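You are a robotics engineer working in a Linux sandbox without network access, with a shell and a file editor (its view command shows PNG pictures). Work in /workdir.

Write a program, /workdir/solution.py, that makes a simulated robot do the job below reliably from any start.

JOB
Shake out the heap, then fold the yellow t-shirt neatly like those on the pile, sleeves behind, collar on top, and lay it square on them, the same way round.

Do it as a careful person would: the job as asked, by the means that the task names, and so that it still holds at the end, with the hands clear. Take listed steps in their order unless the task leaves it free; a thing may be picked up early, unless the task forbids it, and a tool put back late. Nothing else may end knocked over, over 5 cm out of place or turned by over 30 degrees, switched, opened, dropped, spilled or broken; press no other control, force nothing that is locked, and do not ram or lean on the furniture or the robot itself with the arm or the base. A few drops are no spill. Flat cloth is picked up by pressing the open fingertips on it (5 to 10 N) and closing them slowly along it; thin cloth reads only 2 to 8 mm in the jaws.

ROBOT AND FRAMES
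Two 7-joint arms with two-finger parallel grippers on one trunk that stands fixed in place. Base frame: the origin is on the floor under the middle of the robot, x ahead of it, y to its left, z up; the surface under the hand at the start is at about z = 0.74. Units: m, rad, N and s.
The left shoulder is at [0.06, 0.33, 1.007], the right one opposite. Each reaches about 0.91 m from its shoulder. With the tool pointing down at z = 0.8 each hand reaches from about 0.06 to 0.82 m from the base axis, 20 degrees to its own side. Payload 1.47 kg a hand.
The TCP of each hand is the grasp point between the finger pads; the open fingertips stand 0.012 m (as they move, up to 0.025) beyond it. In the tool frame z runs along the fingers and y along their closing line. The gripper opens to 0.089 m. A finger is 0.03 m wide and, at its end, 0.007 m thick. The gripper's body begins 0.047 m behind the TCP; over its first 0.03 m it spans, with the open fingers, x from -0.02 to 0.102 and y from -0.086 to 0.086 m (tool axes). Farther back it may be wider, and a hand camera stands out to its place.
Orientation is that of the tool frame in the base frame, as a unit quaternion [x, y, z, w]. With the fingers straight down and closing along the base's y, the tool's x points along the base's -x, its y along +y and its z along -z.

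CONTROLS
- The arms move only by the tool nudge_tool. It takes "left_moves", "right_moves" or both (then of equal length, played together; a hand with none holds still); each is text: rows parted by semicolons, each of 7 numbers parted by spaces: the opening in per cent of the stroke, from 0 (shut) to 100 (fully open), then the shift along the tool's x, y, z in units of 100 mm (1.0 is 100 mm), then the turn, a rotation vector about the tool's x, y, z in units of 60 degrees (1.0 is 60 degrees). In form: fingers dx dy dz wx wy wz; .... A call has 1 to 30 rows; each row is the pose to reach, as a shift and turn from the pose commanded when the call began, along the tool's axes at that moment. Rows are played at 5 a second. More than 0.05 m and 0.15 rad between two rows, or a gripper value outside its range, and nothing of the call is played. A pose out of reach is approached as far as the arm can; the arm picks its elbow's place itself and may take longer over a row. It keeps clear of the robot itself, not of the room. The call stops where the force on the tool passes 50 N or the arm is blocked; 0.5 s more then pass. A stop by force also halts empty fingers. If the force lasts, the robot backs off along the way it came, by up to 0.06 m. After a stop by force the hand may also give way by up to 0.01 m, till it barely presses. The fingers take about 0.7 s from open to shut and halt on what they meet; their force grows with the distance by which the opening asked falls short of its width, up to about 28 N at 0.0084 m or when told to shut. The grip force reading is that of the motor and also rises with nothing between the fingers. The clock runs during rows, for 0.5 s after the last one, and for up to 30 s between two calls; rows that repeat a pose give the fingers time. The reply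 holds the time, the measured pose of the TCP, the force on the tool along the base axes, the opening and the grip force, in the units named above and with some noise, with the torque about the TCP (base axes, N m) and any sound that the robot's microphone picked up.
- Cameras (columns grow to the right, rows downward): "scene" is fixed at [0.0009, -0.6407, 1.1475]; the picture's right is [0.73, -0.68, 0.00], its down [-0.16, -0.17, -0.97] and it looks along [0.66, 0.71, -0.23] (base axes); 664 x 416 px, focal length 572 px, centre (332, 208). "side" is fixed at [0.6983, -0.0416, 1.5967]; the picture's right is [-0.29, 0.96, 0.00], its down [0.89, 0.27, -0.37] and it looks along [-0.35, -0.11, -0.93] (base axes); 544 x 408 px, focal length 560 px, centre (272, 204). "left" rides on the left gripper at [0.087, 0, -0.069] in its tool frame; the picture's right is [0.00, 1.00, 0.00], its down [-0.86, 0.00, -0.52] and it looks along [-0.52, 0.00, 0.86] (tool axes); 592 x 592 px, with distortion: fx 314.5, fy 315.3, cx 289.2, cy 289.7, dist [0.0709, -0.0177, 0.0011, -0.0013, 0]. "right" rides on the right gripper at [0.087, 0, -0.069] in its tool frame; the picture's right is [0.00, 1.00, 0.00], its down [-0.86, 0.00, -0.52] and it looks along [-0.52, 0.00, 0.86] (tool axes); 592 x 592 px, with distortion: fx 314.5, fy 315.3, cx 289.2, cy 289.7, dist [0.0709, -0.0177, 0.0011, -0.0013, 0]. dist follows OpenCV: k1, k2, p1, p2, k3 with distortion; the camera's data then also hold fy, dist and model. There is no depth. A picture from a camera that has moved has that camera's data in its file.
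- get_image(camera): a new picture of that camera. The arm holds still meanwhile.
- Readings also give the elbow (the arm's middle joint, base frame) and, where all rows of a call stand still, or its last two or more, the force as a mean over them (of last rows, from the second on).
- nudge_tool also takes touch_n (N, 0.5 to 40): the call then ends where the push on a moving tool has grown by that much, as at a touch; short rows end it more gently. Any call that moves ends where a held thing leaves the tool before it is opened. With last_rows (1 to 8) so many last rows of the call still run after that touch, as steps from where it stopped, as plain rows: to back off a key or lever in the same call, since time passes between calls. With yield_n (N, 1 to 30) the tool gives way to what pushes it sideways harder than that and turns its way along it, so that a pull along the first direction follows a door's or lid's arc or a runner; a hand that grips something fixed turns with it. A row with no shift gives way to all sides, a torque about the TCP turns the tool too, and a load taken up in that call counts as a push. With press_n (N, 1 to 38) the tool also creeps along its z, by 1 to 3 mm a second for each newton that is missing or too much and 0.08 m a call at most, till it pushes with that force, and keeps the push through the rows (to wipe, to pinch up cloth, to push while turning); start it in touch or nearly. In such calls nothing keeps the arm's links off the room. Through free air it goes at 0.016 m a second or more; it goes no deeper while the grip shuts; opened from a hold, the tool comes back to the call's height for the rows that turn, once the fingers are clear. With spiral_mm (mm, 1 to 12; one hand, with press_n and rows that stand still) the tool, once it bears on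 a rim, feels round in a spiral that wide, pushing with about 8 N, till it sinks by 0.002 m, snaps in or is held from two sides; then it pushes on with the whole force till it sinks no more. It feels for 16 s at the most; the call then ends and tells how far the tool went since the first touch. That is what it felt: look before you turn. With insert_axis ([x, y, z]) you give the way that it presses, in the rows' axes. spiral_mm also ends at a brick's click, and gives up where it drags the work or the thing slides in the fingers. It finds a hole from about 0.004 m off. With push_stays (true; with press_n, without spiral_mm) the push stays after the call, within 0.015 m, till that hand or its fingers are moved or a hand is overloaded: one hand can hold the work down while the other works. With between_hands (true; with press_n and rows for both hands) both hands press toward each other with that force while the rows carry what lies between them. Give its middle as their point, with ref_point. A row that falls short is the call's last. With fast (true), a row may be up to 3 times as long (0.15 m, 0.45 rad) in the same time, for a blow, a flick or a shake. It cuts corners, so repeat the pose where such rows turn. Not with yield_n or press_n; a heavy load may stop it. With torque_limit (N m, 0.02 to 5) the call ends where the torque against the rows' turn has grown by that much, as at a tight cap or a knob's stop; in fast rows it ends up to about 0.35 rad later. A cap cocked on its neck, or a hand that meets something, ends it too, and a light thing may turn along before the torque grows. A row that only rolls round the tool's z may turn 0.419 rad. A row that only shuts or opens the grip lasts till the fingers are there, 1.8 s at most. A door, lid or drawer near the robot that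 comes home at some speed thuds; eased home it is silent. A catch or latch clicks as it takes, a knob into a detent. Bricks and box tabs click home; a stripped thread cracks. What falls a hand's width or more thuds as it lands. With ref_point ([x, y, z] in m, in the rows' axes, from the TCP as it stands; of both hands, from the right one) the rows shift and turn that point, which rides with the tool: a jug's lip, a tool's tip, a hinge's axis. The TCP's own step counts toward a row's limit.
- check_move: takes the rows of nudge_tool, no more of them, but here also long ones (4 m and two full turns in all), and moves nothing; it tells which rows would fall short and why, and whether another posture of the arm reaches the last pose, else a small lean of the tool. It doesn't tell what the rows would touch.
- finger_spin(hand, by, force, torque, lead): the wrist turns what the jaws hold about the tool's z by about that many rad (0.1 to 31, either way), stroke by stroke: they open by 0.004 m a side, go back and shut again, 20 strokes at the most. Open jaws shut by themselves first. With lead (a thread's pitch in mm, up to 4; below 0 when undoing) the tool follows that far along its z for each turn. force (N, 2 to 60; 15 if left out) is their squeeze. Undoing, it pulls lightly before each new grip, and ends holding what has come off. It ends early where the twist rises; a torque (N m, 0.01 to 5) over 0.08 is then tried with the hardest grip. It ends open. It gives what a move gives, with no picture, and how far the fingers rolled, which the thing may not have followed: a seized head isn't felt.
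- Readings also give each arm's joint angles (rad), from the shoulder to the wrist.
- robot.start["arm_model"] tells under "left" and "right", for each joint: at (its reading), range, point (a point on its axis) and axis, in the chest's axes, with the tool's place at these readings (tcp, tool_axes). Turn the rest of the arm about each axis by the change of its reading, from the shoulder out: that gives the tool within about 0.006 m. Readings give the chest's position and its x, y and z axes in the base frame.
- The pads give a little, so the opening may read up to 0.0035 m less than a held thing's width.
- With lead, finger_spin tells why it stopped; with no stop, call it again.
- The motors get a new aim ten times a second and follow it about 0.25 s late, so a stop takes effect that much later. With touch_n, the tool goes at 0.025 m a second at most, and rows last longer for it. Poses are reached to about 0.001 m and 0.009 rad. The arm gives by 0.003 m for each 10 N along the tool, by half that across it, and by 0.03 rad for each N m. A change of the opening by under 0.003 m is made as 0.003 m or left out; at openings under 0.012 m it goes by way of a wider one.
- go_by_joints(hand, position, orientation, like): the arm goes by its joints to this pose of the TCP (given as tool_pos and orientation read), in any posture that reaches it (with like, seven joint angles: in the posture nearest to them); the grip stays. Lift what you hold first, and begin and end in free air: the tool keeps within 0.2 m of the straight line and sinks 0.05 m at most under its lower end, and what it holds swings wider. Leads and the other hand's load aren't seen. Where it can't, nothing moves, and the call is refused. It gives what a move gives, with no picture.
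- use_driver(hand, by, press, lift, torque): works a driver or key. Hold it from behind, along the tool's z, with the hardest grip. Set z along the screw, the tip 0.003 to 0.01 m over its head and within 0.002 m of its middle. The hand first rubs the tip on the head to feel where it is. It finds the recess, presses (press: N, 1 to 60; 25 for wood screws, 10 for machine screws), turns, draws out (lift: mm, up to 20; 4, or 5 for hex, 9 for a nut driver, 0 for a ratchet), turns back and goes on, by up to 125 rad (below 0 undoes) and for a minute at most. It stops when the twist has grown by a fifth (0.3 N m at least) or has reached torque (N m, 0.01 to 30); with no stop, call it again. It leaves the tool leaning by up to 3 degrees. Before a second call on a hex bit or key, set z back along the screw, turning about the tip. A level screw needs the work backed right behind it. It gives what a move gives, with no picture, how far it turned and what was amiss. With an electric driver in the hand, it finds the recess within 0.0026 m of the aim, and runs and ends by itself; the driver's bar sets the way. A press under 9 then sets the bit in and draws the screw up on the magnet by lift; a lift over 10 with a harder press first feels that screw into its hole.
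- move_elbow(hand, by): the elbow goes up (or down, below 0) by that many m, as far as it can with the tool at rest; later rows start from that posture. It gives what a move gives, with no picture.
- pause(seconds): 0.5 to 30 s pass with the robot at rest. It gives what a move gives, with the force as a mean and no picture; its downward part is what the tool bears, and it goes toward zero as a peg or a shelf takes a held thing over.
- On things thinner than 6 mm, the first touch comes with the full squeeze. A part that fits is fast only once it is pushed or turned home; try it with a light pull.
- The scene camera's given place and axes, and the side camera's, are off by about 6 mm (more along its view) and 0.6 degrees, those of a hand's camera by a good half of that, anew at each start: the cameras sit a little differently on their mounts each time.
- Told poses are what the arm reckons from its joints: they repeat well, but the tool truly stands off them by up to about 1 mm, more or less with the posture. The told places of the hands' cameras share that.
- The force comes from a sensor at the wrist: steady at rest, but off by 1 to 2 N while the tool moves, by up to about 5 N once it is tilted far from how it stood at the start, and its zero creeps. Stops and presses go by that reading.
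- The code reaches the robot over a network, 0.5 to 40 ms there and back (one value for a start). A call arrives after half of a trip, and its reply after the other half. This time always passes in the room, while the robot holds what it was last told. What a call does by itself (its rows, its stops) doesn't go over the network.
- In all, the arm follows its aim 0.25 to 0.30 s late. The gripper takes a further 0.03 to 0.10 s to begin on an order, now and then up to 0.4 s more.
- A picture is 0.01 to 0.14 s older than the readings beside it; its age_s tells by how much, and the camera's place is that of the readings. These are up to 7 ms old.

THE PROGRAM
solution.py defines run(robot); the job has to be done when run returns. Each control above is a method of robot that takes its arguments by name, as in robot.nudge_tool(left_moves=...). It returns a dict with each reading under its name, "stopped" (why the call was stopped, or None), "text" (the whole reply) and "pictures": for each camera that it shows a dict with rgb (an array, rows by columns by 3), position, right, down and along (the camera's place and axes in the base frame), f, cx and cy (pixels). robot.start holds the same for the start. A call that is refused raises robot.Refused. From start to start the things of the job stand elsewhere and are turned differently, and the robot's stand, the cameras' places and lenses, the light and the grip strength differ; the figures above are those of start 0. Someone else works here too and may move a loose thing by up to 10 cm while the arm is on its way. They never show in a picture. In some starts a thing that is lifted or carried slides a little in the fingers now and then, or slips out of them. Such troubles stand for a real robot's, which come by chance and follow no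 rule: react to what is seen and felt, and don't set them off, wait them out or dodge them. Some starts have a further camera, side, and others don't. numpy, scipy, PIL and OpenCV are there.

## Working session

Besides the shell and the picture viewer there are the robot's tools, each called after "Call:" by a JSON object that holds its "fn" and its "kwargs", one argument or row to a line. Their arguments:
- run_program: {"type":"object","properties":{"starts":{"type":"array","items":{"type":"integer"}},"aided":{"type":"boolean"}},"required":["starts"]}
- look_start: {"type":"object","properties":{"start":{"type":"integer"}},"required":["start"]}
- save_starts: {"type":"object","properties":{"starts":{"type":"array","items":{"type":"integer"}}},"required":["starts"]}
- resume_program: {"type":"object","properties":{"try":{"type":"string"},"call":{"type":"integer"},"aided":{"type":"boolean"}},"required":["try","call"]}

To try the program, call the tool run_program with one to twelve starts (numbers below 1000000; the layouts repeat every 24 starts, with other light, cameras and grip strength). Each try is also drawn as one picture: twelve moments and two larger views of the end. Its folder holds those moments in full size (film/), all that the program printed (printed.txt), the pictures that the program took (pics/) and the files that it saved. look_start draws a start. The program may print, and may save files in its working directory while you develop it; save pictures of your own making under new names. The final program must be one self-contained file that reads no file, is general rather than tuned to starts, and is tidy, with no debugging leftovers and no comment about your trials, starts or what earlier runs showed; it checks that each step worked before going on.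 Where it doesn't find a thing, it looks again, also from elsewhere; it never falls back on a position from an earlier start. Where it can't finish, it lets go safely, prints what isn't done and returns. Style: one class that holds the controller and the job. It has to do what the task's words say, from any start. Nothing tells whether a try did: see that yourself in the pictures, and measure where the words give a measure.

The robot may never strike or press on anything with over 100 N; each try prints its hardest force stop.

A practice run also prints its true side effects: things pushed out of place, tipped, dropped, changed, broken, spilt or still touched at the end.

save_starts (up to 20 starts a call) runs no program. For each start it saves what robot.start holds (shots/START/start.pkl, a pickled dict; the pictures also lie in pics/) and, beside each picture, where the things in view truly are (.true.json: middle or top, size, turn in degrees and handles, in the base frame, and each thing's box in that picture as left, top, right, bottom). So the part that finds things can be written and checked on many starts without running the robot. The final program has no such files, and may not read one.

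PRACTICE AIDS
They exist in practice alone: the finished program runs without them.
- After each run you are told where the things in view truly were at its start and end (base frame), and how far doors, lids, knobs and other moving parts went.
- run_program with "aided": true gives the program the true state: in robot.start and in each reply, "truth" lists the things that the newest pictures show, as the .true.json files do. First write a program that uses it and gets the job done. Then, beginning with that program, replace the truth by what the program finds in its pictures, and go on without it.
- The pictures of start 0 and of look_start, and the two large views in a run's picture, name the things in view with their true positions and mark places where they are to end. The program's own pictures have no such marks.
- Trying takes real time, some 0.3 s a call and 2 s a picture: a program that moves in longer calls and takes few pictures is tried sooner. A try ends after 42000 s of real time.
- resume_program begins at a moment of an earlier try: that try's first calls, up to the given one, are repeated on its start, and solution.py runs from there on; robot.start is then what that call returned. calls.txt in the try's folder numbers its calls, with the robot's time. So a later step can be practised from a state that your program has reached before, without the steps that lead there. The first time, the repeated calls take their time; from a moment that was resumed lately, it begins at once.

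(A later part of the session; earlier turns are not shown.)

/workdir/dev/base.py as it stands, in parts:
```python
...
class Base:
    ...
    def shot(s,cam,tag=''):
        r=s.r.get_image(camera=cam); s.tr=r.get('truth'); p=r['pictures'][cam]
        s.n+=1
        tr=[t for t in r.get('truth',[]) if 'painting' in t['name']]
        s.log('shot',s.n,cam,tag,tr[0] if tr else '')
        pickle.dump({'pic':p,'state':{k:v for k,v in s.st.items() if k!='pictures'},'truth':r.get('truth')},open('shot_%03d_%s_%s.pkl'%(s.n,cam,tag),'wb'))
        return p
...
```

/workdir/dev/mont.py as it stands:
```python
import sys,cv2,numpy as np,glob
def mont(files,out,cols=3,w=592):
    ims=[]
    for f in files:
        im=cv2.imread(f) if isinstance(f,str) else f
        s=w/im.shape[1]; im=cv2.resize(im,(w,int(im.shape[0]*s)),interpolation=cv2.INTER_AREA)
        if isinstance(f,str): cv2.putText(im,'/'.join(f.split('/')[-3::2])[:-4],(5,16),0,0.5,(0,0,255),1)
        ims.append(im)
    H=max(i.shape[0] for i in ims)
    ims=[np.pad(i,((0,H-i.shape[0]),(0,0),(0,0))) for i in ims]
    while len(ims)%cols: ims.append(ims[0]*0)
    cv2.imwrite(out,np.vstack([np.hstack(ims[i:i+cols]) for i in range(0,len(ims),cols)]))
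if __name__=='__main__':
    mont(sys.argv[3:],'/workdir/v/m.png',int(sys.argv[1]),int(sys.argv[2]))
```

View /workdir/v/m.png

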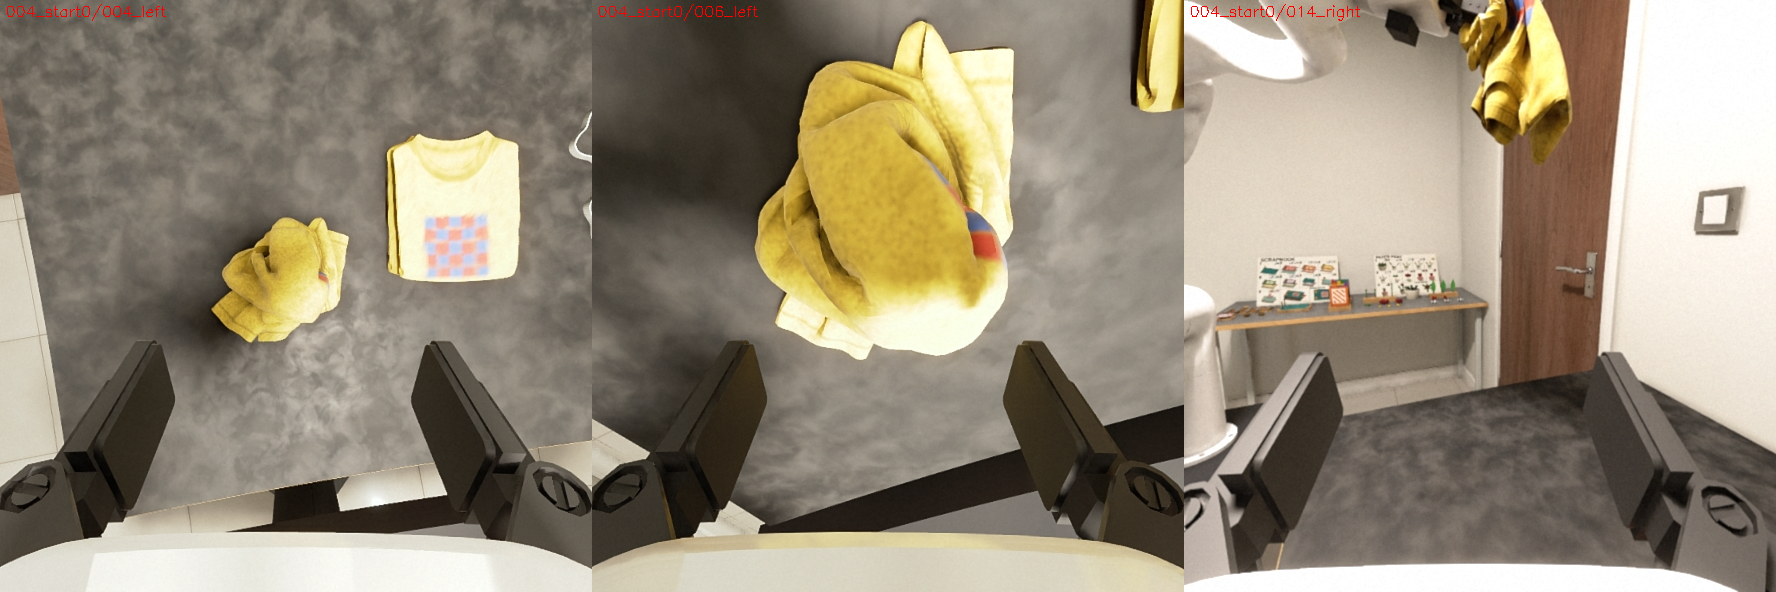

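```bash
cd /workdir; cat > dev/vis.py <<'E'
import numpy as np, cv2
def project(pic,P):
    P=np.asarray(P,float); d=P-np.asarray(pic['position'])
    z=d@np.asarray(pic['along']); zz=np.maximum(z,1e-3)
    x=d@np.asarray(pic['right'])/zz; y=d@np.asarray(pic['down'])/zz
    r2=x*x+y*y; bad=(z<1e-3)|(r2>2.2)
    if 'dist' in pic:
        k1,k2,p1,p2,k3=pic['dist']; k=1+k1*r2+k2*r2*r2+k3*r2**3
        x,y=x*k+2*p1*x*y+p2*(r2+2*x*x),y*k+p1*(r2+2*y*y)+2*p2*x*y
    u=pic['cx']+pic['f']*x; v=pic['cy']+pic.get('fy',pic['f'])*y
    return np.stack([np.where(bad,-1e4,u),np.where(bad,-1e4,v)],-1)
def ortho(pic,z=0.742,x=(0.0,1.1),y=(-0.8,1.0),res=0.002):
    xs=np.arange(x[1],x[0],-res); ys=np.arange(y[1],y[0],-res)
    X,Y=np.meshgrid(xs,ys,indexing='ij')
    uv=project(pic,np.stack([X,Y,X*0+z],-1)).astype(np.float32)
    return cv2.remap(pic['rgb'],uv[...,0],uv[...,1],cv2.INTER_LINEAR)
E
cat > dev/t1.py <<'E'
import pickle,sys; from vis import *; from mont import mont
ims=[]
for s in [0,2,6,8,10,12,14,19,20]:
    d=pickle.load(open(f'/workdir/shots/{s}/start.pkl','rb'))
    o=None
    for cam in ['left','right','side']:
        p=dict(d['pictures'][cam]); p['rgb']=p['rgb'].copy()
        if cam!='side': p['rgb'][345:,:190]=0; p['rgb'][345:,400:]=0; p['rgb'][520:]=0
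        a=ortho(p,res=0.003)
        o=a if o is None else np.where(o.sum(2,keepdims=True)==0,a,o)
    o=o[:,:,::-1].copy()
    for x in np.arange(0,1.1,0.2): cv2.line(o,(0,int((1.1-x)/0.003)),(600,int((1.1-x)/0.003)),(0,255,0),1)
    for y in np.arange(-0.8,1,0.2): cv2.line(o,(int((1-y)/0.003),0),(int((1-y)/0.003),400),(0,255,0) if abs(y)>0.01 else (0,0,255),1)
    for y in (-0.33,0.33): cv2.circle(o,(int((1-y)/0.003),int(1.04/0.003)),20,(255,0,0),2); cv2.circle(o,(int((1-y)/0.003),int(1.04/0.003)),int(0.72/0.003),(255,0,0),1)
    cv2.putText(o,str(s),(5,25),0,0.8,(0,0,255),2)
    ims.append(o)
mont(ims,'/workdir/v/m.png',3,600)
E
cd dev; python3 t1.py
```

```text
(no output)
```

View /workdir/v/m.png

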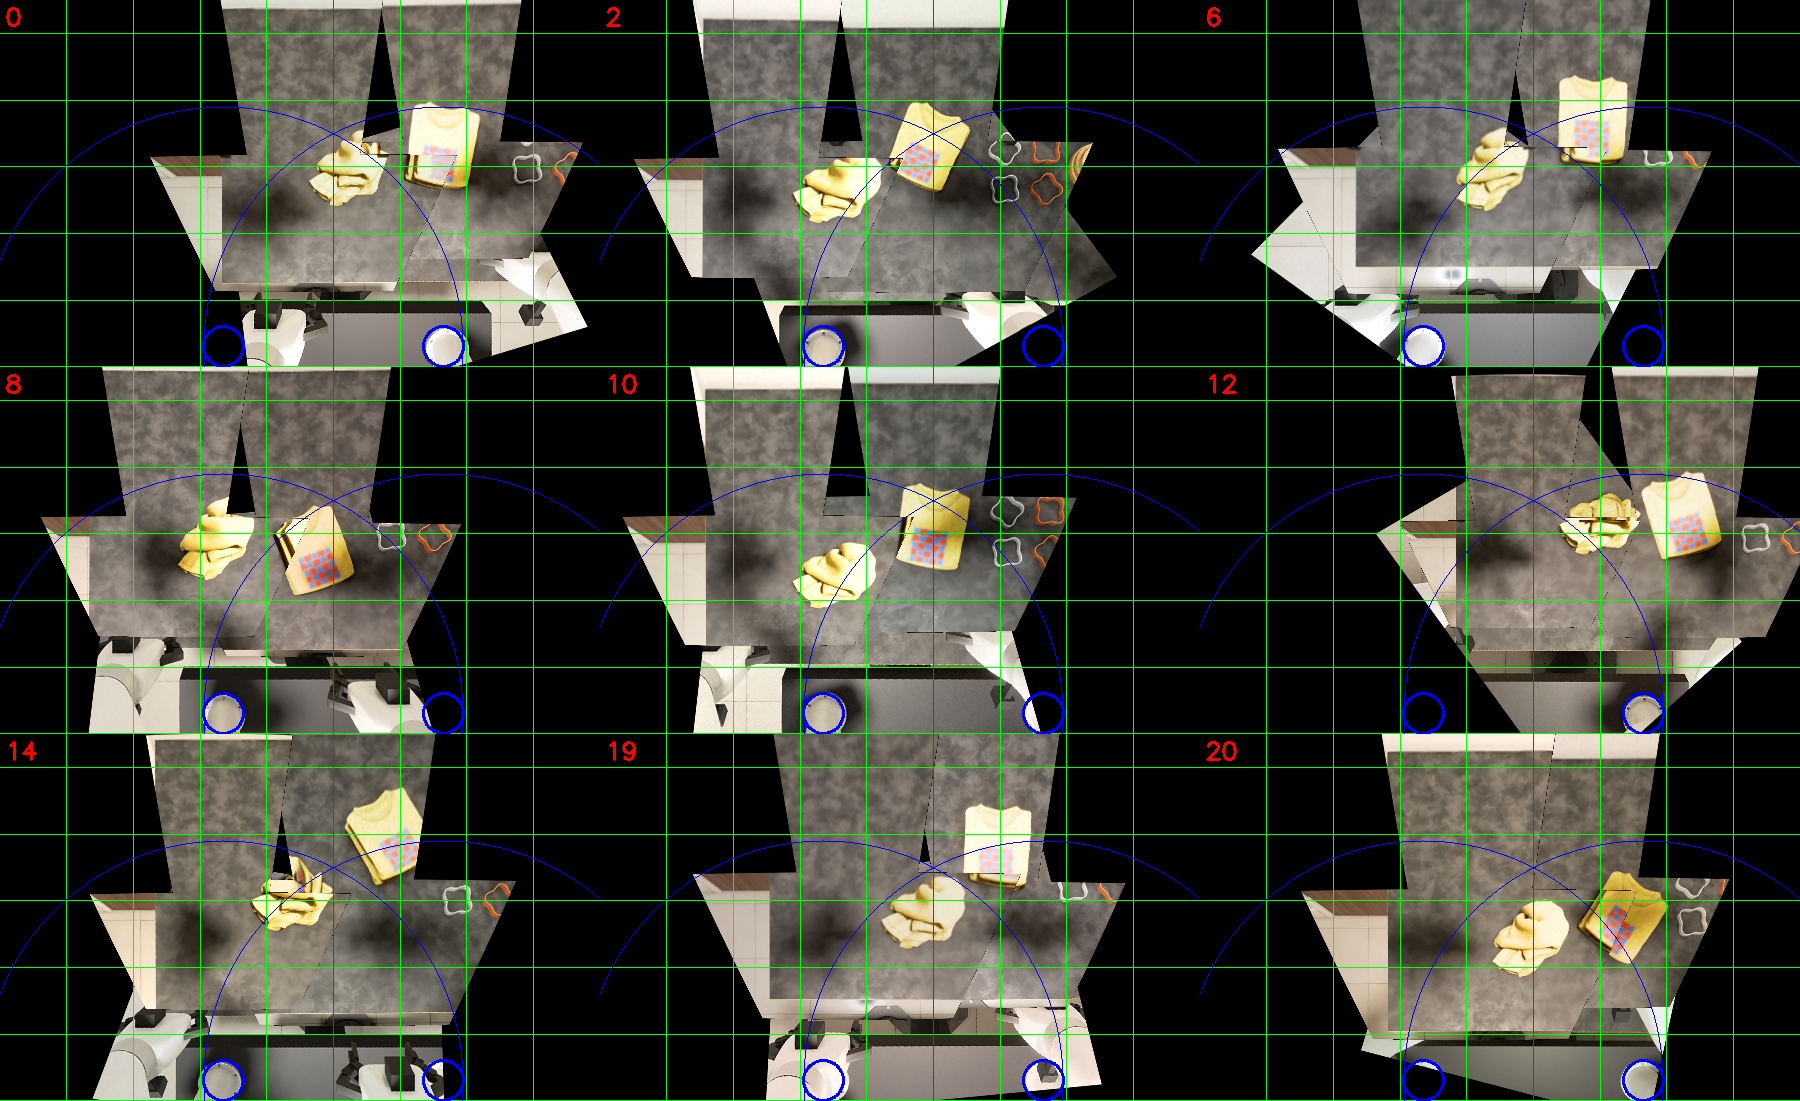

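```bash
cd /workdir; cat > dev/t2.py <<'E'
import pickle,sys,json; from vis import *; from mont import mont
ims=[]
def one(pic,t,half=0.16):
    c=t['centre']; res=half*2/600
    o=ortho(pic,0.745,(c[0]-half,c[0]+half),(c[1]-half,c[1]+half),res)[:,:,::-1].copy()
    for i,p in enumerate(t['own_corners']+[t['neck']]):
        u,v=int((c[1]+half-p[1])/res),int((c[0]+half-p[0])/res)
        cv2.circle(o,(u,v),4,(255,0,0),-1); cv2.putText(o,'HHSSN'[i]+str(i),(u+4,v),0,0.6,(255,0,0),2)
    ims.append(o)
for f in ['shot_001_left_top','shot_002_left_near']:
    d=pickle.load(open(f'/workdir/runs/004_start0/{f}.pkl','rb')); one(d['pic'],d['truth'][0])
for s,cam in [(1,'left'),(1,'right'),(4,'side'),(10,'right')]:
    d=pickle.load(open(f'/workdir/shots/{s}/start.pkl','rb'))
    t=[t for t in json.load(open(f'/workdir/shots/{s}/pics/000_{cam}.true.json'))['things'] if 'painting' in t['name']][0]
    one(d['pictures'][cam],t)
mont(ims,'/workdir/v/m.png',3,600)
E
cd dev; python3 t2.py
```

```text
(no output)
```

View /workdir/v/m.png

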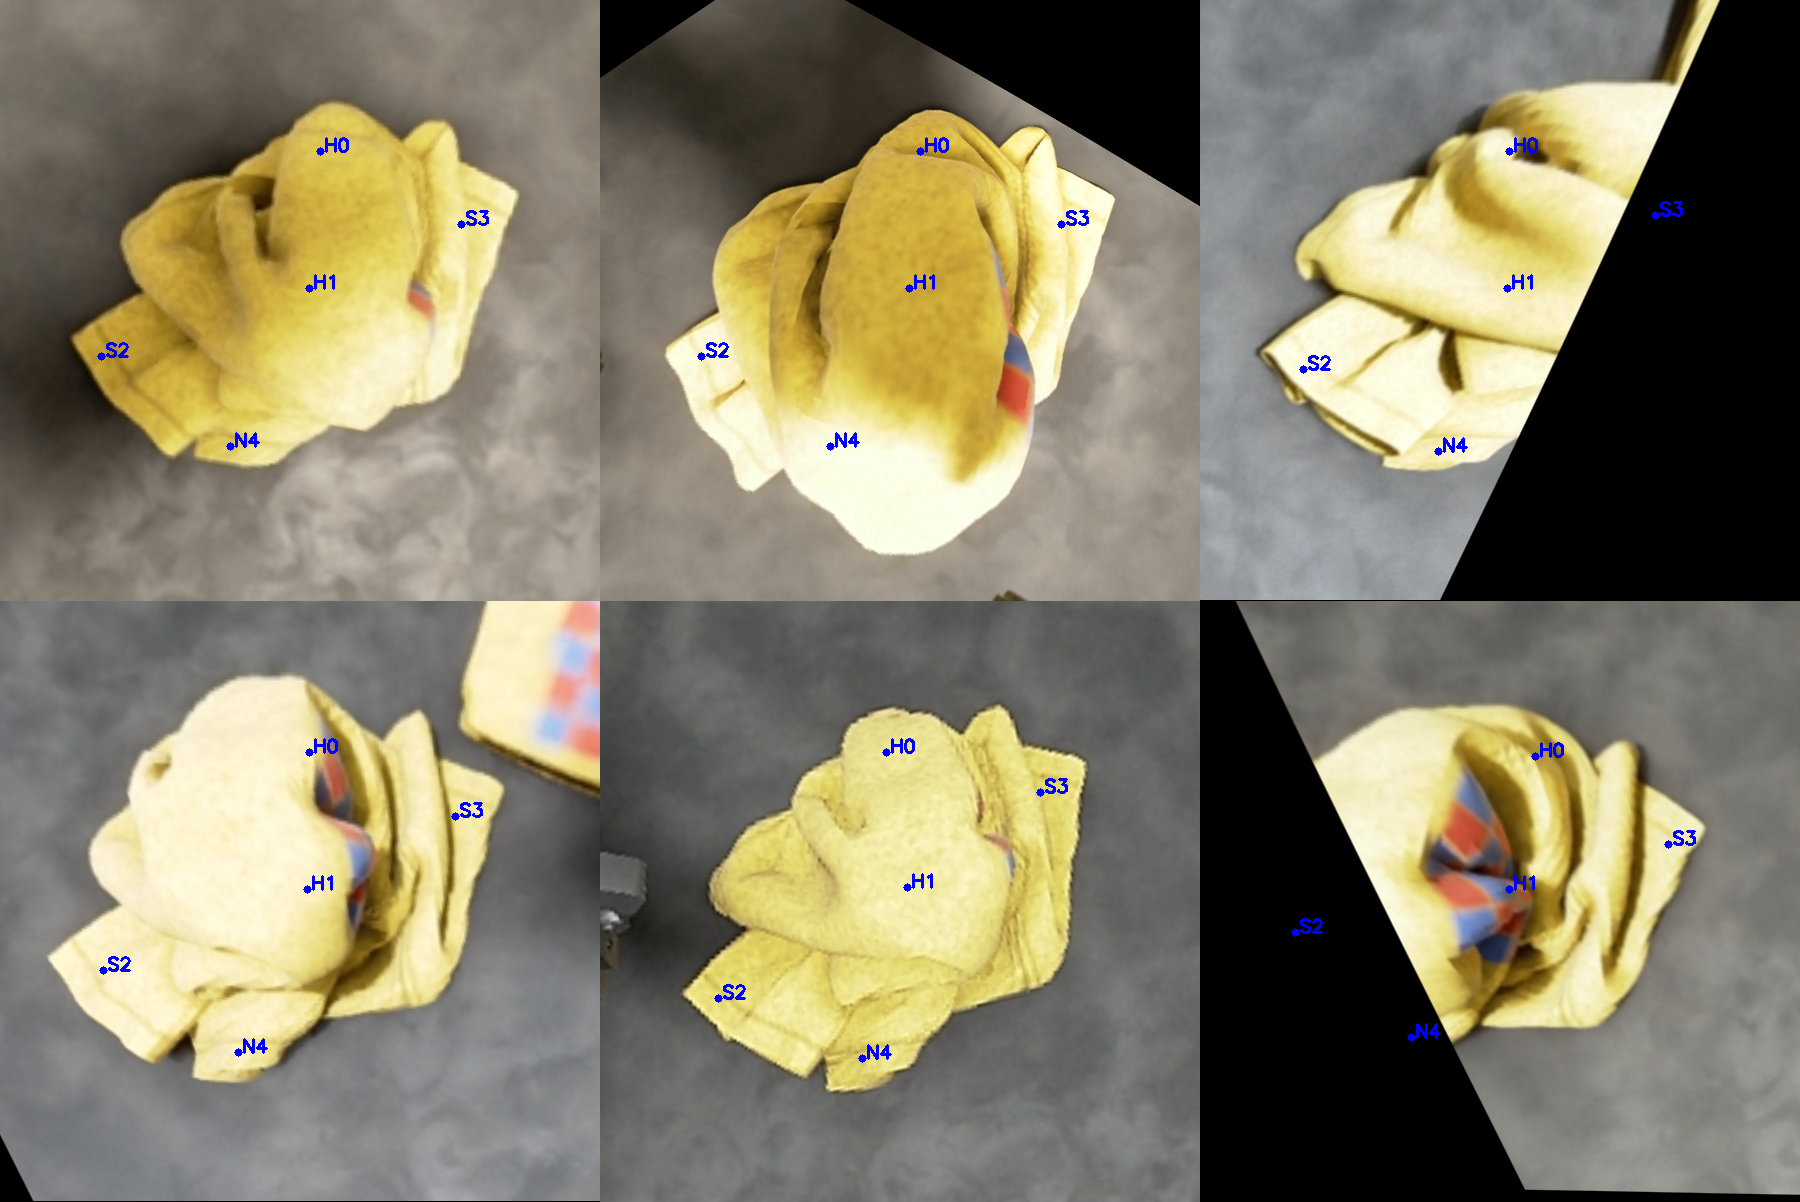

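Call:
{"fn": "run_program", "kwargs": {
  "starts": [0,7,11],
  "aided": true
}}

```text
start 0: the program ran to its end; ended at 40 s after 24 calls; force stops 0; side effects: none; picture: runs/005_start0/film.png
truly, at the start (base frame, m): yellow painting t-shirt middle [0.581, -0.052, 0.772], its own corners (two of the hem, then the upper outer ends) [[0.66, -0.063, 0.741], [0.587, -0.057, 0.741], [0.551, 0.054, 0.741], [0.621, -0.138, 0.741]], the middle of its top edge [0.503, -0.015, 0.745], 21% lying open; folded yellow t-shirt middle [0.646, -0.321, 0.771], turned -99.0 degrees; folded yellow t-shirt middle [0.656, -0.324, 0.75], turned -101.0 degrees; white wavy ring middle [0.59, -0.567, 0.745], turned -38.0 degrees; white wavy ring middle [0.71, -0.567, 0.745], turned -83.0 degrees; orange wavy ring middle [0.59, -0.692, 0.745], turned -97.0 degrees
truly, at the end (base frame, m): yellow painting t-shirt middle [0.407, 0.07, 0.747], its own corners (two of the hem, then the upper outer ends) [[0.608, -0.079, 0.742], [0.592, 0.238, 0.752], [0.339, 0.303, 0.748], [0.321, -0.16, 0.758]], the middle of its top edge [0.408, 0.064, 0.742], 70% lying open; white wavy ring middle [0.59, -0.567, 0.745], turned -38.0 degrees; folded yellow t-shirt middle [0.646, -0.321, 0.771], turned -99.0 degrees
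, 0.224, 1.008], [0.599, 0.318, 1.262], [0.596, -0.173, 1.271]], 'lies_open': 0.15, 'neck': [0.604, 0.071, 1.184]}
[29.6|354] shaken {'left': ([0.5929, 0.3116, 1.2834], [-0.2, -1.2, -1.8], 0.0041, 23.7), 'right': ([0.5921, -0.1852, 1.2831], [1.0, 2.0, -1.1], 0.0033, 23.7)}
[29.6|355] shot 9 scene shaken {'name': 'yellow painting t-shirt', 'centre': [0.608, 0.073, 1.18], 'corners': [[0.596, -0.186, 1.275], [0.596, -0.186, 1.275], [0.602, 0.323, 1.257], [0.596, 0.322, 1.272]], 'top_z': 1.281, 'own_corners': [[0.561, 0.0, 1.011], [0.613, 0.227, 0.992], [0.6, 0.311, 1.261], [0.596, -0.165, 1.272]], 'lies_open': 0.17, 'neck': [0.614, 0.069, 1.174]}
[29.6|357] shot 10 side shaken {'name': 'yellow painting t-shirt', 'centre': [0.609, 0.073, 1.178], 'corners': [[0.596, -0.186, 1.274], [0.596, -0.186, 1.274], [0.603, 0.323, 1.255], [0.596, 0.322, 1.27]], 'top_z': 1.28, 'own_corners': [[0.567, -0.019, 0.999], [0.61, 0.222, 0.992], [0.601, 0.311, 1.259], [0.596, -0.165, 1.272]], 'lies_open': 0.16, 'neck': [0.608, 0.069, 1.172]}
[34.8|450] laid {'left': ([0.3318, 0.3092, 0.7891], [0.1, -0.8, -0.2], 0.0041, 23.3), 'right': ([0.3305, -0.1833, 0.7898], [0.2, 0.7, 0.3], 0.0033, 22.8)}
[39.5|477] view {'left': ([0.5415, 0.0715, 1.2201], [0.8, 1.1, -0.4], 0.0888, 0.0), 'right': ([0.4012, -0.4492, 1.1241], [0.5, 0.5, 0.1], 0.04, 0.1)}
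[39.5|478] shot 11 left flat {'name': 'yellow painting t-shirt', 'centre': [0.407, 0.07, 0.747], 'corners': [[0.297, 0.285, 0.744], [0.314, -0.176, 0.752], [0.608, -0.079, 0.742], [0.592, 0.238, 0.752]], 'top_z': 0.767, 'own_corners': [[0.608, -0.079, 0.742], [0.592, 0.238, 0.752], [0.339, 0.303, 0.748], [0.321, -0.16, 0.758]], 'lies_open': 0.7, 'neck': [0.408, 0.064, 0.742]}
[39.5|478] shot 12 side flat {'name': 'yellow painting t-shirt', 'centre': [0.407, 0.07, 0.747], 'corners': [[0.297, 0.285, 0.744], [0.314, -0.176, 0.752], [0.608, -0.079, 0.742], [0.592, 0.238, 0.752]], 'top_z': 0.767, 'own_corners': [[0.608, -0.079, 0.742], [0.592, 0.238, 0.752], [0.339, 0.303, 0.748], [0.321, -0.16, 0.758]], 'lies_open': 0.7, 'neck': [0.408, 0.064, 0.742]}
[39.5|479] shot 13 scene flat {'name': 'yellow painting t-shirt', 'centre': [0.407, 0.07, 0.747], 'corners': [[0.297, 0.285, 0.744], [0.314, -0.176, 0.752], [0.608, -0.079, 0.742], [0.592, 0.238, 0.752]], 'top_z': 0.767, 'own_corners': [[0.608, -0.079, 0.742], [0.592, 0.238, 0.752], [0.339, 0.303, 0.748], [0.321, -0.16, 0.758]], 'lies_open': 0.7, 'neck': [0.408, 0.064, 0.742]}
wall 1798638019.1097105

start 7: the program ran to its end; ended at 40 s after 24 calls; force stops 0; side effects: none; picture: runs/005_start7/film.png
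truly, at the start (base frame, m): yellow painting t-shirt middle [0.461, -0.027, 0.772], its own corners (two of the hem, then the upper outer ends) [[0.539, -0.035, 0.741], [0.467, -0.031, 0.741], [0.428, 0.079, 0.741], [0.502, -0.111, 0.741]], the middle of its top edge [0.382, 0.009, 0.745], 21% lying open; folded yellow t-shirt middle [0.655, -0.275, 0.771], turned -92.0 degrees; folded yellow t-shirt middle [0.665, -0.274, 0.75], turned -95.0 degrees; white wavy ring middle [0.54, -0.517, 0.745], turned -38.0 degrees
truly, at the end (base frame, m): yellow painting t-shirt middle [0.401, 0.134, 0.747], its own corners (two of the hem, then the upper outer ends) [[0.589, -0.032, 0.742], [0.591, 0.285, 0.752], [0.342, 0.365, 0.751], [0.313, -0.08, 0.76]], the middle of its top edge [0.404, 0.128, 0.742], 69% lying open; white wavy ring middle [0.54, -0.517, 0.745], turned -38.0 degrees; orange wavy ring middle [0.54, -0.642, 0.745], turned -97.0 degrees
76, 1.013], [0.597, 0.366, 1.264], [0.595, -0.129, 1.271]], 'lies_open': 0.15, 'neck': [0.601, 0.117, 1.188]}
[29.5|359] shaken {'left': ([0.5926, 0.3605, 1.2829], [0.9, -1.8, -0.7], 0.0041, 21.5), 'right': ([0.5922, -0.143, 1.2822], [0.1, 1.1, -0.3], 0.0032, 19.9)}
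[29.5|360] shot 9 scene shaken {'name': 'yellow painting t-shirt', 'centre': [0.608, 0.118, 1.181], 'corners': [[0.597, 0.372, 1.269], [0.597, -0.143, 1.27], [0.598, -0.143, 1.265], [0.602, 0.372, 1.256]], 'top_z': 1.276, 'own_corners': [[0.586, -0.021, 0.99], [0.615, 0.274, 0.995], [0.599, 0.359, 1.262], [0.597, -0.122, 1.27]], 'lies_open': 0.14, 'neck': [0.607, 0.116, 1.177]}
[29.5|360] shot 10 side shaken {'name': 'yellow painting t-shirt', 'centre': [0.609, 0.119, 1.179], 'corners': [[0.597, 0.371, 1.268], [0.598, -0.143, 1.264], [0.598, -0.143, 1.264], [0.603, 0.372, 1.255]], 'top_z': 1.275, 'own_corners': [[0.589, -0.023, 0.985], [0.615, 0.276, 0.995], [0.599, 0.359, 1.261], [0.597, -0.121, 1.269]], 'lies_open': 0.14, 'neck': [0.605, 0.116, 1.174]}
[34.7|461] laid {'left': ([0.3295, 0.3603, 0.7904], [0.4, -1.2, -0.3], 0.0036, 21.8), 'right': ([0.3296, -0.1388, 0.7904], [-0.2, 1.1, 0.0], 0.0032, 20.5)}
[39.6|494] view {'left': ([0.5402, 0.1139, 1.2195], [0.1, 0.0, -0.4], 0.0888, 0.1), 'right': ([0.3985, -0.4516, 1.124], [0.4, -0.4, -0.1], 0.04, 0.1)}
[39.6|494] shot 11 left flat {'name': 'yellow painting t-shirt', 'centre': [0.401, 0.134, 0.747], 'corners': [[0.308, -0.099, 0.754], [0.589, -0.032, 0.742], [0.591, 0.285, 0.752], [0.327, 0.374, 0.752]], 'top_z': 0.77, 'own_corners': [[0.589, -0.032, 0.742], [0.591, 0.285, 0.752], [0.342, 0.365, 0.751], [0.313, -0.08, 0.76]], 'lies_open': 0.69, 'neck': [0.404, 0.128, 0.742]}
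[39.6|495] shot 12 side flat {'name': 'yellow painting t-shirt', 'centre': [0.401, 0.134, 0.747], 'corners': [[0.308, -0.099, 0.754], [0.589, -0.032, 0.742], [0.591, 0.285, 0.752], [0.327, 0.374, 0.752]], 'top_z': 0.77, 'own_corners': [[0.589, -0.032, 0.742], [0.591, 0.285, 0.752], [0.342, 0.365, 0.751], [0.313, -0.08, 0.76]], 'lies_open': 0.69, 'neck': [0.404, 0.128, 0.742]}
[39.6|495] shot 13 scene flat {'name': 'yellow painting t-shirt', 'centre': [0.401, 0.134, 0.747], 'corners': [[0.308, -0.099, 0.754], [0.589, -0.032, 0.742], [0.591, 0.285, 0.752], [0.327, 0.374, 0.752]], 'top_z': 0.77, 'own_corners': [[0.589, -0.032, 0.742], [0.591, 0.285, 0.752], [0.342, 0.365, 0.751], [0.313, -0.08, 0.76]], 'lies_open': 0.69, 'neck': [0.404, 0.128, 0.742]}
wall 1798638035.740498

start 11: the program ran to its end; ended at 40 s after 25 calls; force stops 0; side effects: none; picture: runs/005_start11/film.png
truly, at the start (base frame, m): yellow painting t-shirt middle [0.529, -0.003, 0.772], its own corners (two of the hem, then the upper outer ends) [[0.608, -0.001, 0.741], [0.535, -0.007, 0.741], [0.483, 0.098, 0.741], [0.581, -0.082, 0.741]], the middle of its top edge [0.446, 0.022, 0.745], 21% lying open; folded yellow t-shirt middle [0.59, -0.236, 0.771], turned -73.0 degrees; folded yellow t-shirt middle [0.6, -0.225, 0.75], turned -76.0 degrees; white wavy ring middle [0.59, -0.467, 0.745], turned -38.0 degrees
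truly, at the end (base frame, m): yellow painting t-shirt middle [0.405, 0.156, 0.746], its own corners (two of the hem, then the upper outer ends) [[0.606, 0.011, 0.743], [0.585, 0.328, 0.751], [0.336, 0.385, 0.748], [0.32, -0.076, 0.758]], the middle of its top edge [0.409, 0.15, 0.742], 70% lying open; white wavy ring middle [0.59, -0.467, 0.745], turned -38.0 degrees; orange wavy ring middle [0.59, -0.592, 0.745], turned -97.0 degrees
[0.609, 0.31, 1.007], [0.599, 0.398, 1.263], [0.595, -0.087, 1.27]], 'lies_open': 0.15, 'neck': [0.598, 0.155, 1.182]}
[30.2|344] shaken {'left': ([0.5894, 0.3955, 1.2888], [-1.1, -1.5, 1.9], 0.0036, 27.8), 'right': ([0.59, -0.1032, 1.2847], [-0.6, 0.8, 0.5], 0.0033, 28.3)}
[30.2|345] shot 9 scene shaken {'name': 'yellow painting t-shirt', 'centre': [0.604, 0.157, 1.189], 'corners': [[0.594, 0.407, 1.274], [0.595, -0.107, 1.271], [0.595, -0.107, 1.271], [0.606, 0.403, 1.258]], 'top_z': 1.283, 'own_corners': [[0.612, 0.019, 0.996], [0.623, 0.319, 1.009], [0.596, 0.392, 1.268], [0.595, -0.082, 1.274]], 'lies_open': 0.17, 'neck': [0.607, 0.154, 1.179]}
[30.2|346] shot 10 side shaken {'name': 'yellow painting t-shirt', 'centre': [0.605, 0.157, 1.188], 'corners': [[0.595, 0.407, 1.273], [0.595, -0.107, 1.27], [0.595, -0.107, 1.27], [0.606, 0.403, 1.257]], 'top_z': 1.282, 'own_corners': [[0.613, 0.018, 0.996], [0.622, 0.319, 1.009], [0.596, 0.392, 1.268], [0.595, -0.082, 1.273]], 'lies_open': 0.17, 'neck': [0.608, 0.154, 1.179]}
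[35.6|442] laid {'left': ([0.3283, 0.3937, 0.7863], [0.2, -0.7, -0.3], 0.0036, 27.7), 'right': ([0.3307, -0.0947, 0.7874], [0.3, 1.0, 0.0], 0.0033, 27.4)}
[40.3|467] view {'left': ([0.5396, 0.1562, 1.221], [0.1, 0.5, 0.1], 0.0888, 0.0), 'right': ([0.4015, -0.4497, 1.1256], [0.1, 0.4, 0.2], 0.0399, 0.1)}
[40.3|468] shot 11 left flat {'name': 'yellow painting t-shirt', 'centre': [0.405, 0.156, 0.746], 'corners': [[0.298, 0.371, 0.742], [0.314, -0.091, 0.754], [0.606, 0.011, 0.743], [0.585, 0.328, 0.751]], 'top_z': 0.768, 'own_corners': [[0.606, 0.011, 0.743], [0.585, 0.328, 0.751], [0.336, 0.385, 0.748], [0.32, -0.076, 0.758]], 'lies_open': 0.7, 'neck': [0.409, 0.15, 0.742]}
[40.3|468] shot 12 side flat {'name': 'yellow painting t-shirt', 'centre': [0.405, 0.156, 0.746], 'corners': [[0.298, 0.371, 0.742], [0.314, -0.091, 0.754], [0.606, 0.011, 0.743], [0.585, 0.328, 0.751]], 'top_z': 0.768, 'own_corners': [[0.606, 0.011, 0.743], [0.585, 0.328, 0.751], [0.336, 0.385, 0.748], [0.32, -0.076, 0.758]], 'lies_open': 0.7, 'neck': [0.409, 0.15, 0.742]}
[40.3|469] shot 13 scene flat {'name': 'yellow painting t-shirt', 'centre': [0.405, 0.156, 0.746], 'corners': [[0.298, 0.371, 0.742], [0.314, -0.091, 0.754], [0.606, 0.011, 0.743], [0.585, 0.328, 0.751]], 'top_z': 0.768, 'own_corners': [[0.606, 0.011, 0.743], [0.585, 0.328, 0.751], [0.336, 0.385, 0.748], [0.32, -0.076, 0.758]], 'lies_open': 0.7, 'neck': [0.409, 0.15, 0.742]}
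wall 1798638009.4047937
```

```bash
cd /workdir; grep -h wall runs/*/printed.txt; grep -v : /tmp/load.txt | cut -d' ' -f1 | tr '\n' ' '
```

```text
wall 1798637540.392621
wall 1798638019.1097105
wall 1798637540.8931544
wall 1798638009.4047937
wall 1798637540.3873034
wall 1798638035.740498
0.08 0.05 0.03 0.02 0.01 0.00 0.00 0.06 0.03 0.02 0.01 0.00 0.00 0.15 0.09 0.05 0.03 0.09 
```

```bash
cd /workdir; grep -v shot runs/005_start0/printed.txt | grep '^\[' | cut -c1-200; ls runs/005_start0/pics/*.png | xargs -n1 basename | tr '\n' ' '; python3 dev/mont.py 3 592 runs/005_start0/pics/0{03_left,04_right,09_right,14_right,15_scene,22_left}.png
```

```text
[0.0|0] ang 110.03101268089772 290.03101268089773 -249.96898731910227 [0.658, -0.246, -0.003, 2.012, 0.0, 1.374, -2.485] [1.246, -0.572, -1.075, 2.124, -0.517, 1.347, -2.766]
[9.2|14] over {'left': ([0.5401, 0.0834, 0.9164], [-0.1, 0.0, 0.1], 0.0396, 0.1), 'right': ([0.6377, -0.1828, 0.9154], [0.3, -0.3, 0.2], 0.0403, 0.1)}
[10.8|23] low {'left': ([0.5513, 0.0557, 0.7746], [-0.2, 0.2, 0.4], 0.0396, 0.1), 'right': ([0.6278, -0.1553, 0.7756], [0.2, 0.1, 0.4], 0.0403, 0.0)}
[12.2|43] pressed {'left': ([0.5512, 0.0556, 0.7672], [-1.7, 0.9, 6.4], 0.04, 1.7), 'right': ([0.627, -0.1545, 0.7635], [0.2, -0.2, 1.3], 0.0403, 0.3)}
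[19.9|187] shut {'left': ([0.5511, 0.054, 0.7684], [-1.5, -0.6, 7.2], 0.0081, 3.3), 'right': ([0.6279, -0.1545, 0.7633], [0.0, -0.2, 7.6], 0.0033, 23.9)}
[23.6|250] up {'left': ([0.5909, 0.2444, 1.2802], [-0.3, 0.3, 0.3], 0.0041, 24.3), 'right': ([0.5923, -0.1189, 1.2787], [1.6, 0.7, -0.6], 0.0033, 23.6)}
[27.7|319] stopped: stopped in row 17 (left hand): the force on the tool changed by as much as was asked; the commanded pose now lies on the row's line, as far along as the tool got
[27.7|319] taut {'left': ([0.592, 0.3182, 1.2817], [0.2, -2.9, -0.3], 0.0041, 23.7), 'right': ([0.5917, -0.1926, 1.2809], [1.4, 3.8, -0.8], 0.0033, 23.2)}
[27.7|319] half 0.2461776749293711
[29.6|354] shaken {'left': ([0.5929, 0.3116, 1.2834], [-0.2, -1.2, -1.8], 0.0041, 23.7), 'right': ([0.5921, -0.1852, 1.2831], [1.0, 2.0, -1.1], 0.0033, 23.7)}
[34.8|450] laid {'left': ([0.3318, 0.3092, 0.7891], [0.1, -0.8, -0.2], 0.0041, 23.3), 'right': ([0.3305, -0.1833, 0.7898], [0.2, 0.7, 0.3], 0.0033, 22.8)}
[39.5|477] view {'left': ([0.5415, 0.0715, 1.2201], [0.8, 1.1, -0.4], 0.0888, 0.0), 'right': ([0.4012, -0.4492, 1.1241], [0.5, 0.5, 0.1], 0.04, 0.1)}
000_left.png 000_right.png 000_scene.png 000_side.png 004_left.png 005_right.png 010_left.png 011_right.png 013_left.png 014_scene.png 016_right.png 017_scene.png 019_scene.png 020_side.png 025_left.png 026_side.png 027_scene.png [ WARN:0@0.014] global loadsave.cpp:275 findDecoder imread_('runs/005_start0/pics/003_left.png'): can't open/read file: check file path/integrity
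Traceback (most recent call last):
  File "/workdir/dev/mont.py", line 14, in <module>
    mont(sys.argv[3:],'/workdir/v/m.png',int(sys.argv[1]),int(sys.argv[2]))
    ~~~~^^^^^^^^^^^^^^^^^^^^^^^^^^^^^^^^^^^^^^^^^^^^^^^^^^^^^^^^^^^^^^^^^^^
  File "/workdir/dev/mont.py", line 6, in mont
    s=w/im.shape[1]; im=cv2.resize(im,(w,int(im.shape[0]*s)),interpolation=cv2.INTER_AREA)
        ^^^^^^^^
AttributeError: 'NoneType' object has no attribute 'shape'
```

View /workdir/v/m.png

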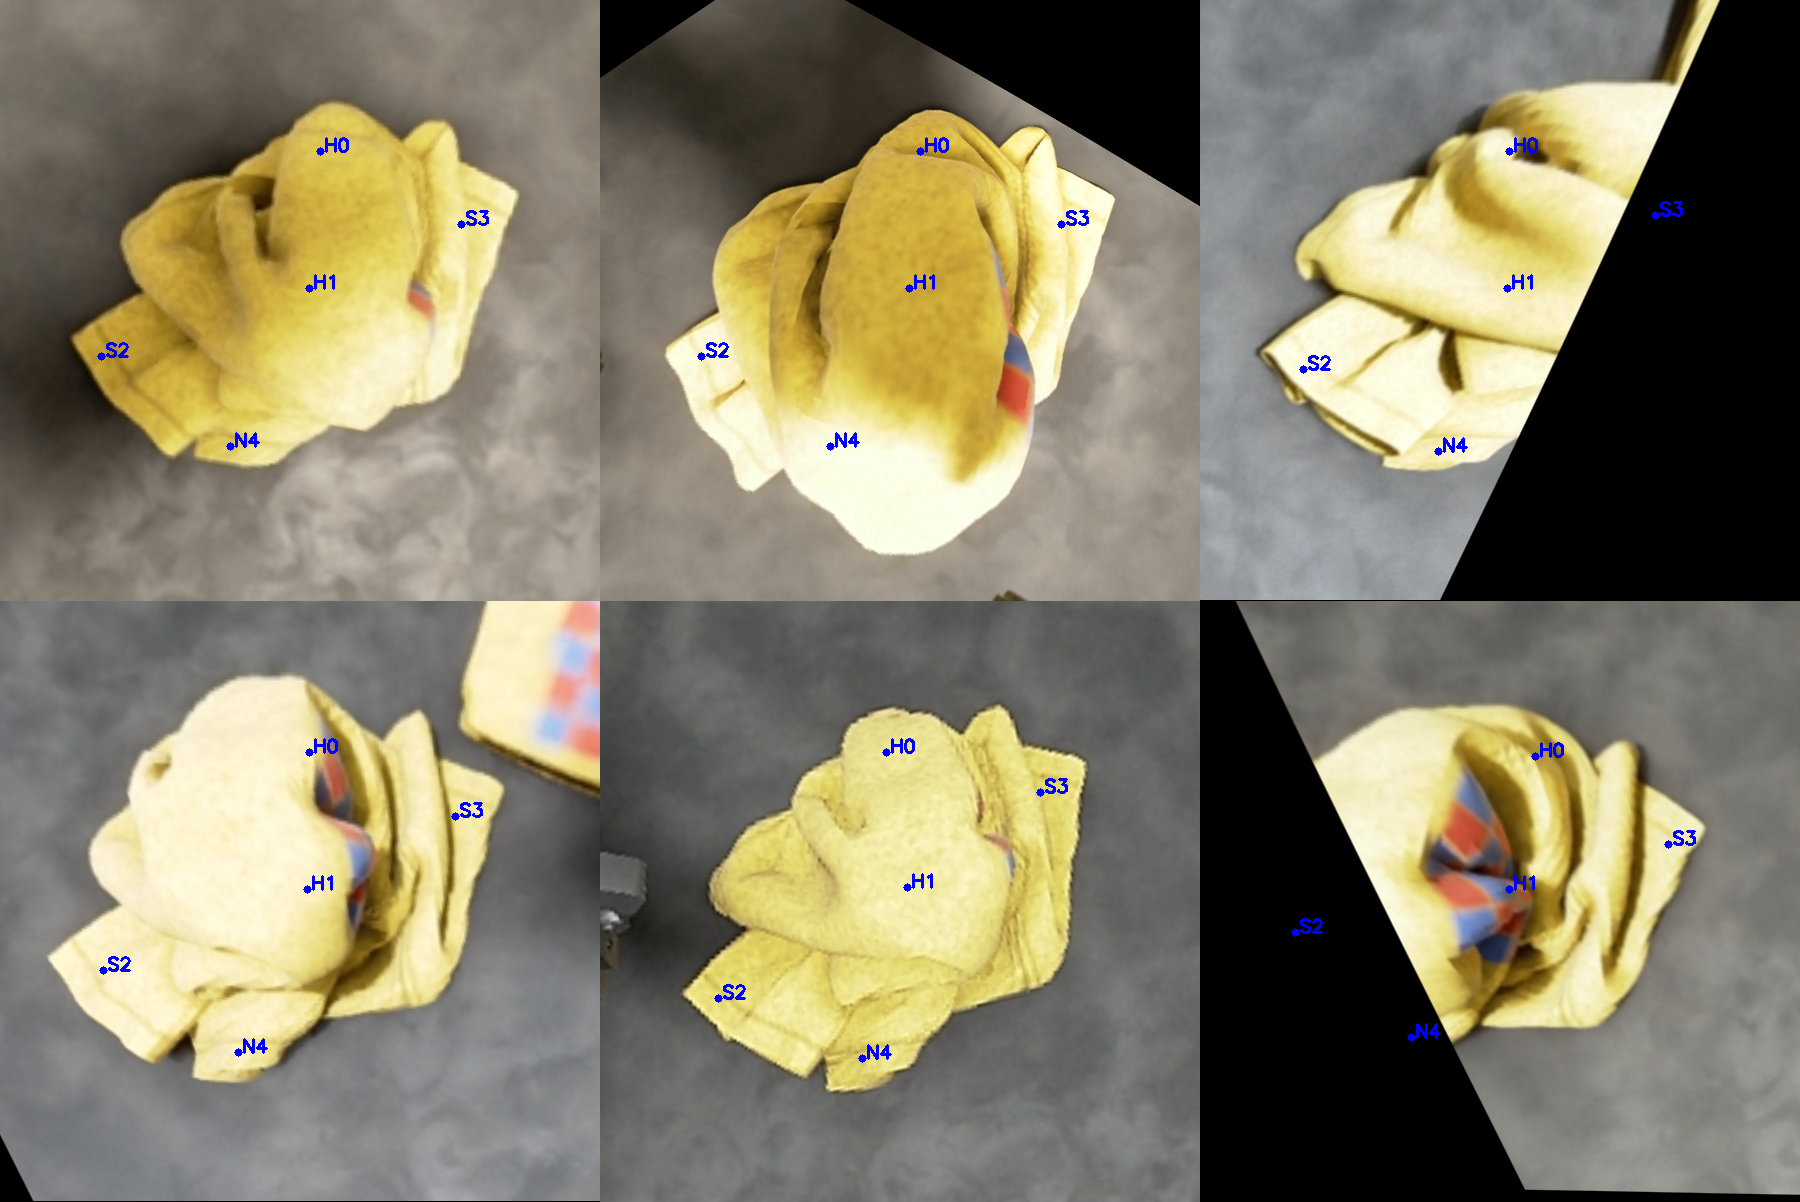

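```bash
cd /workdir; python3 dev/mont.py 3 520 runs/005_start0/pics/0{10_left,11_right,16_right,17_scene,25_left}.png runs/005_start7/pics/025_left.png
```

```text
(no output)
```

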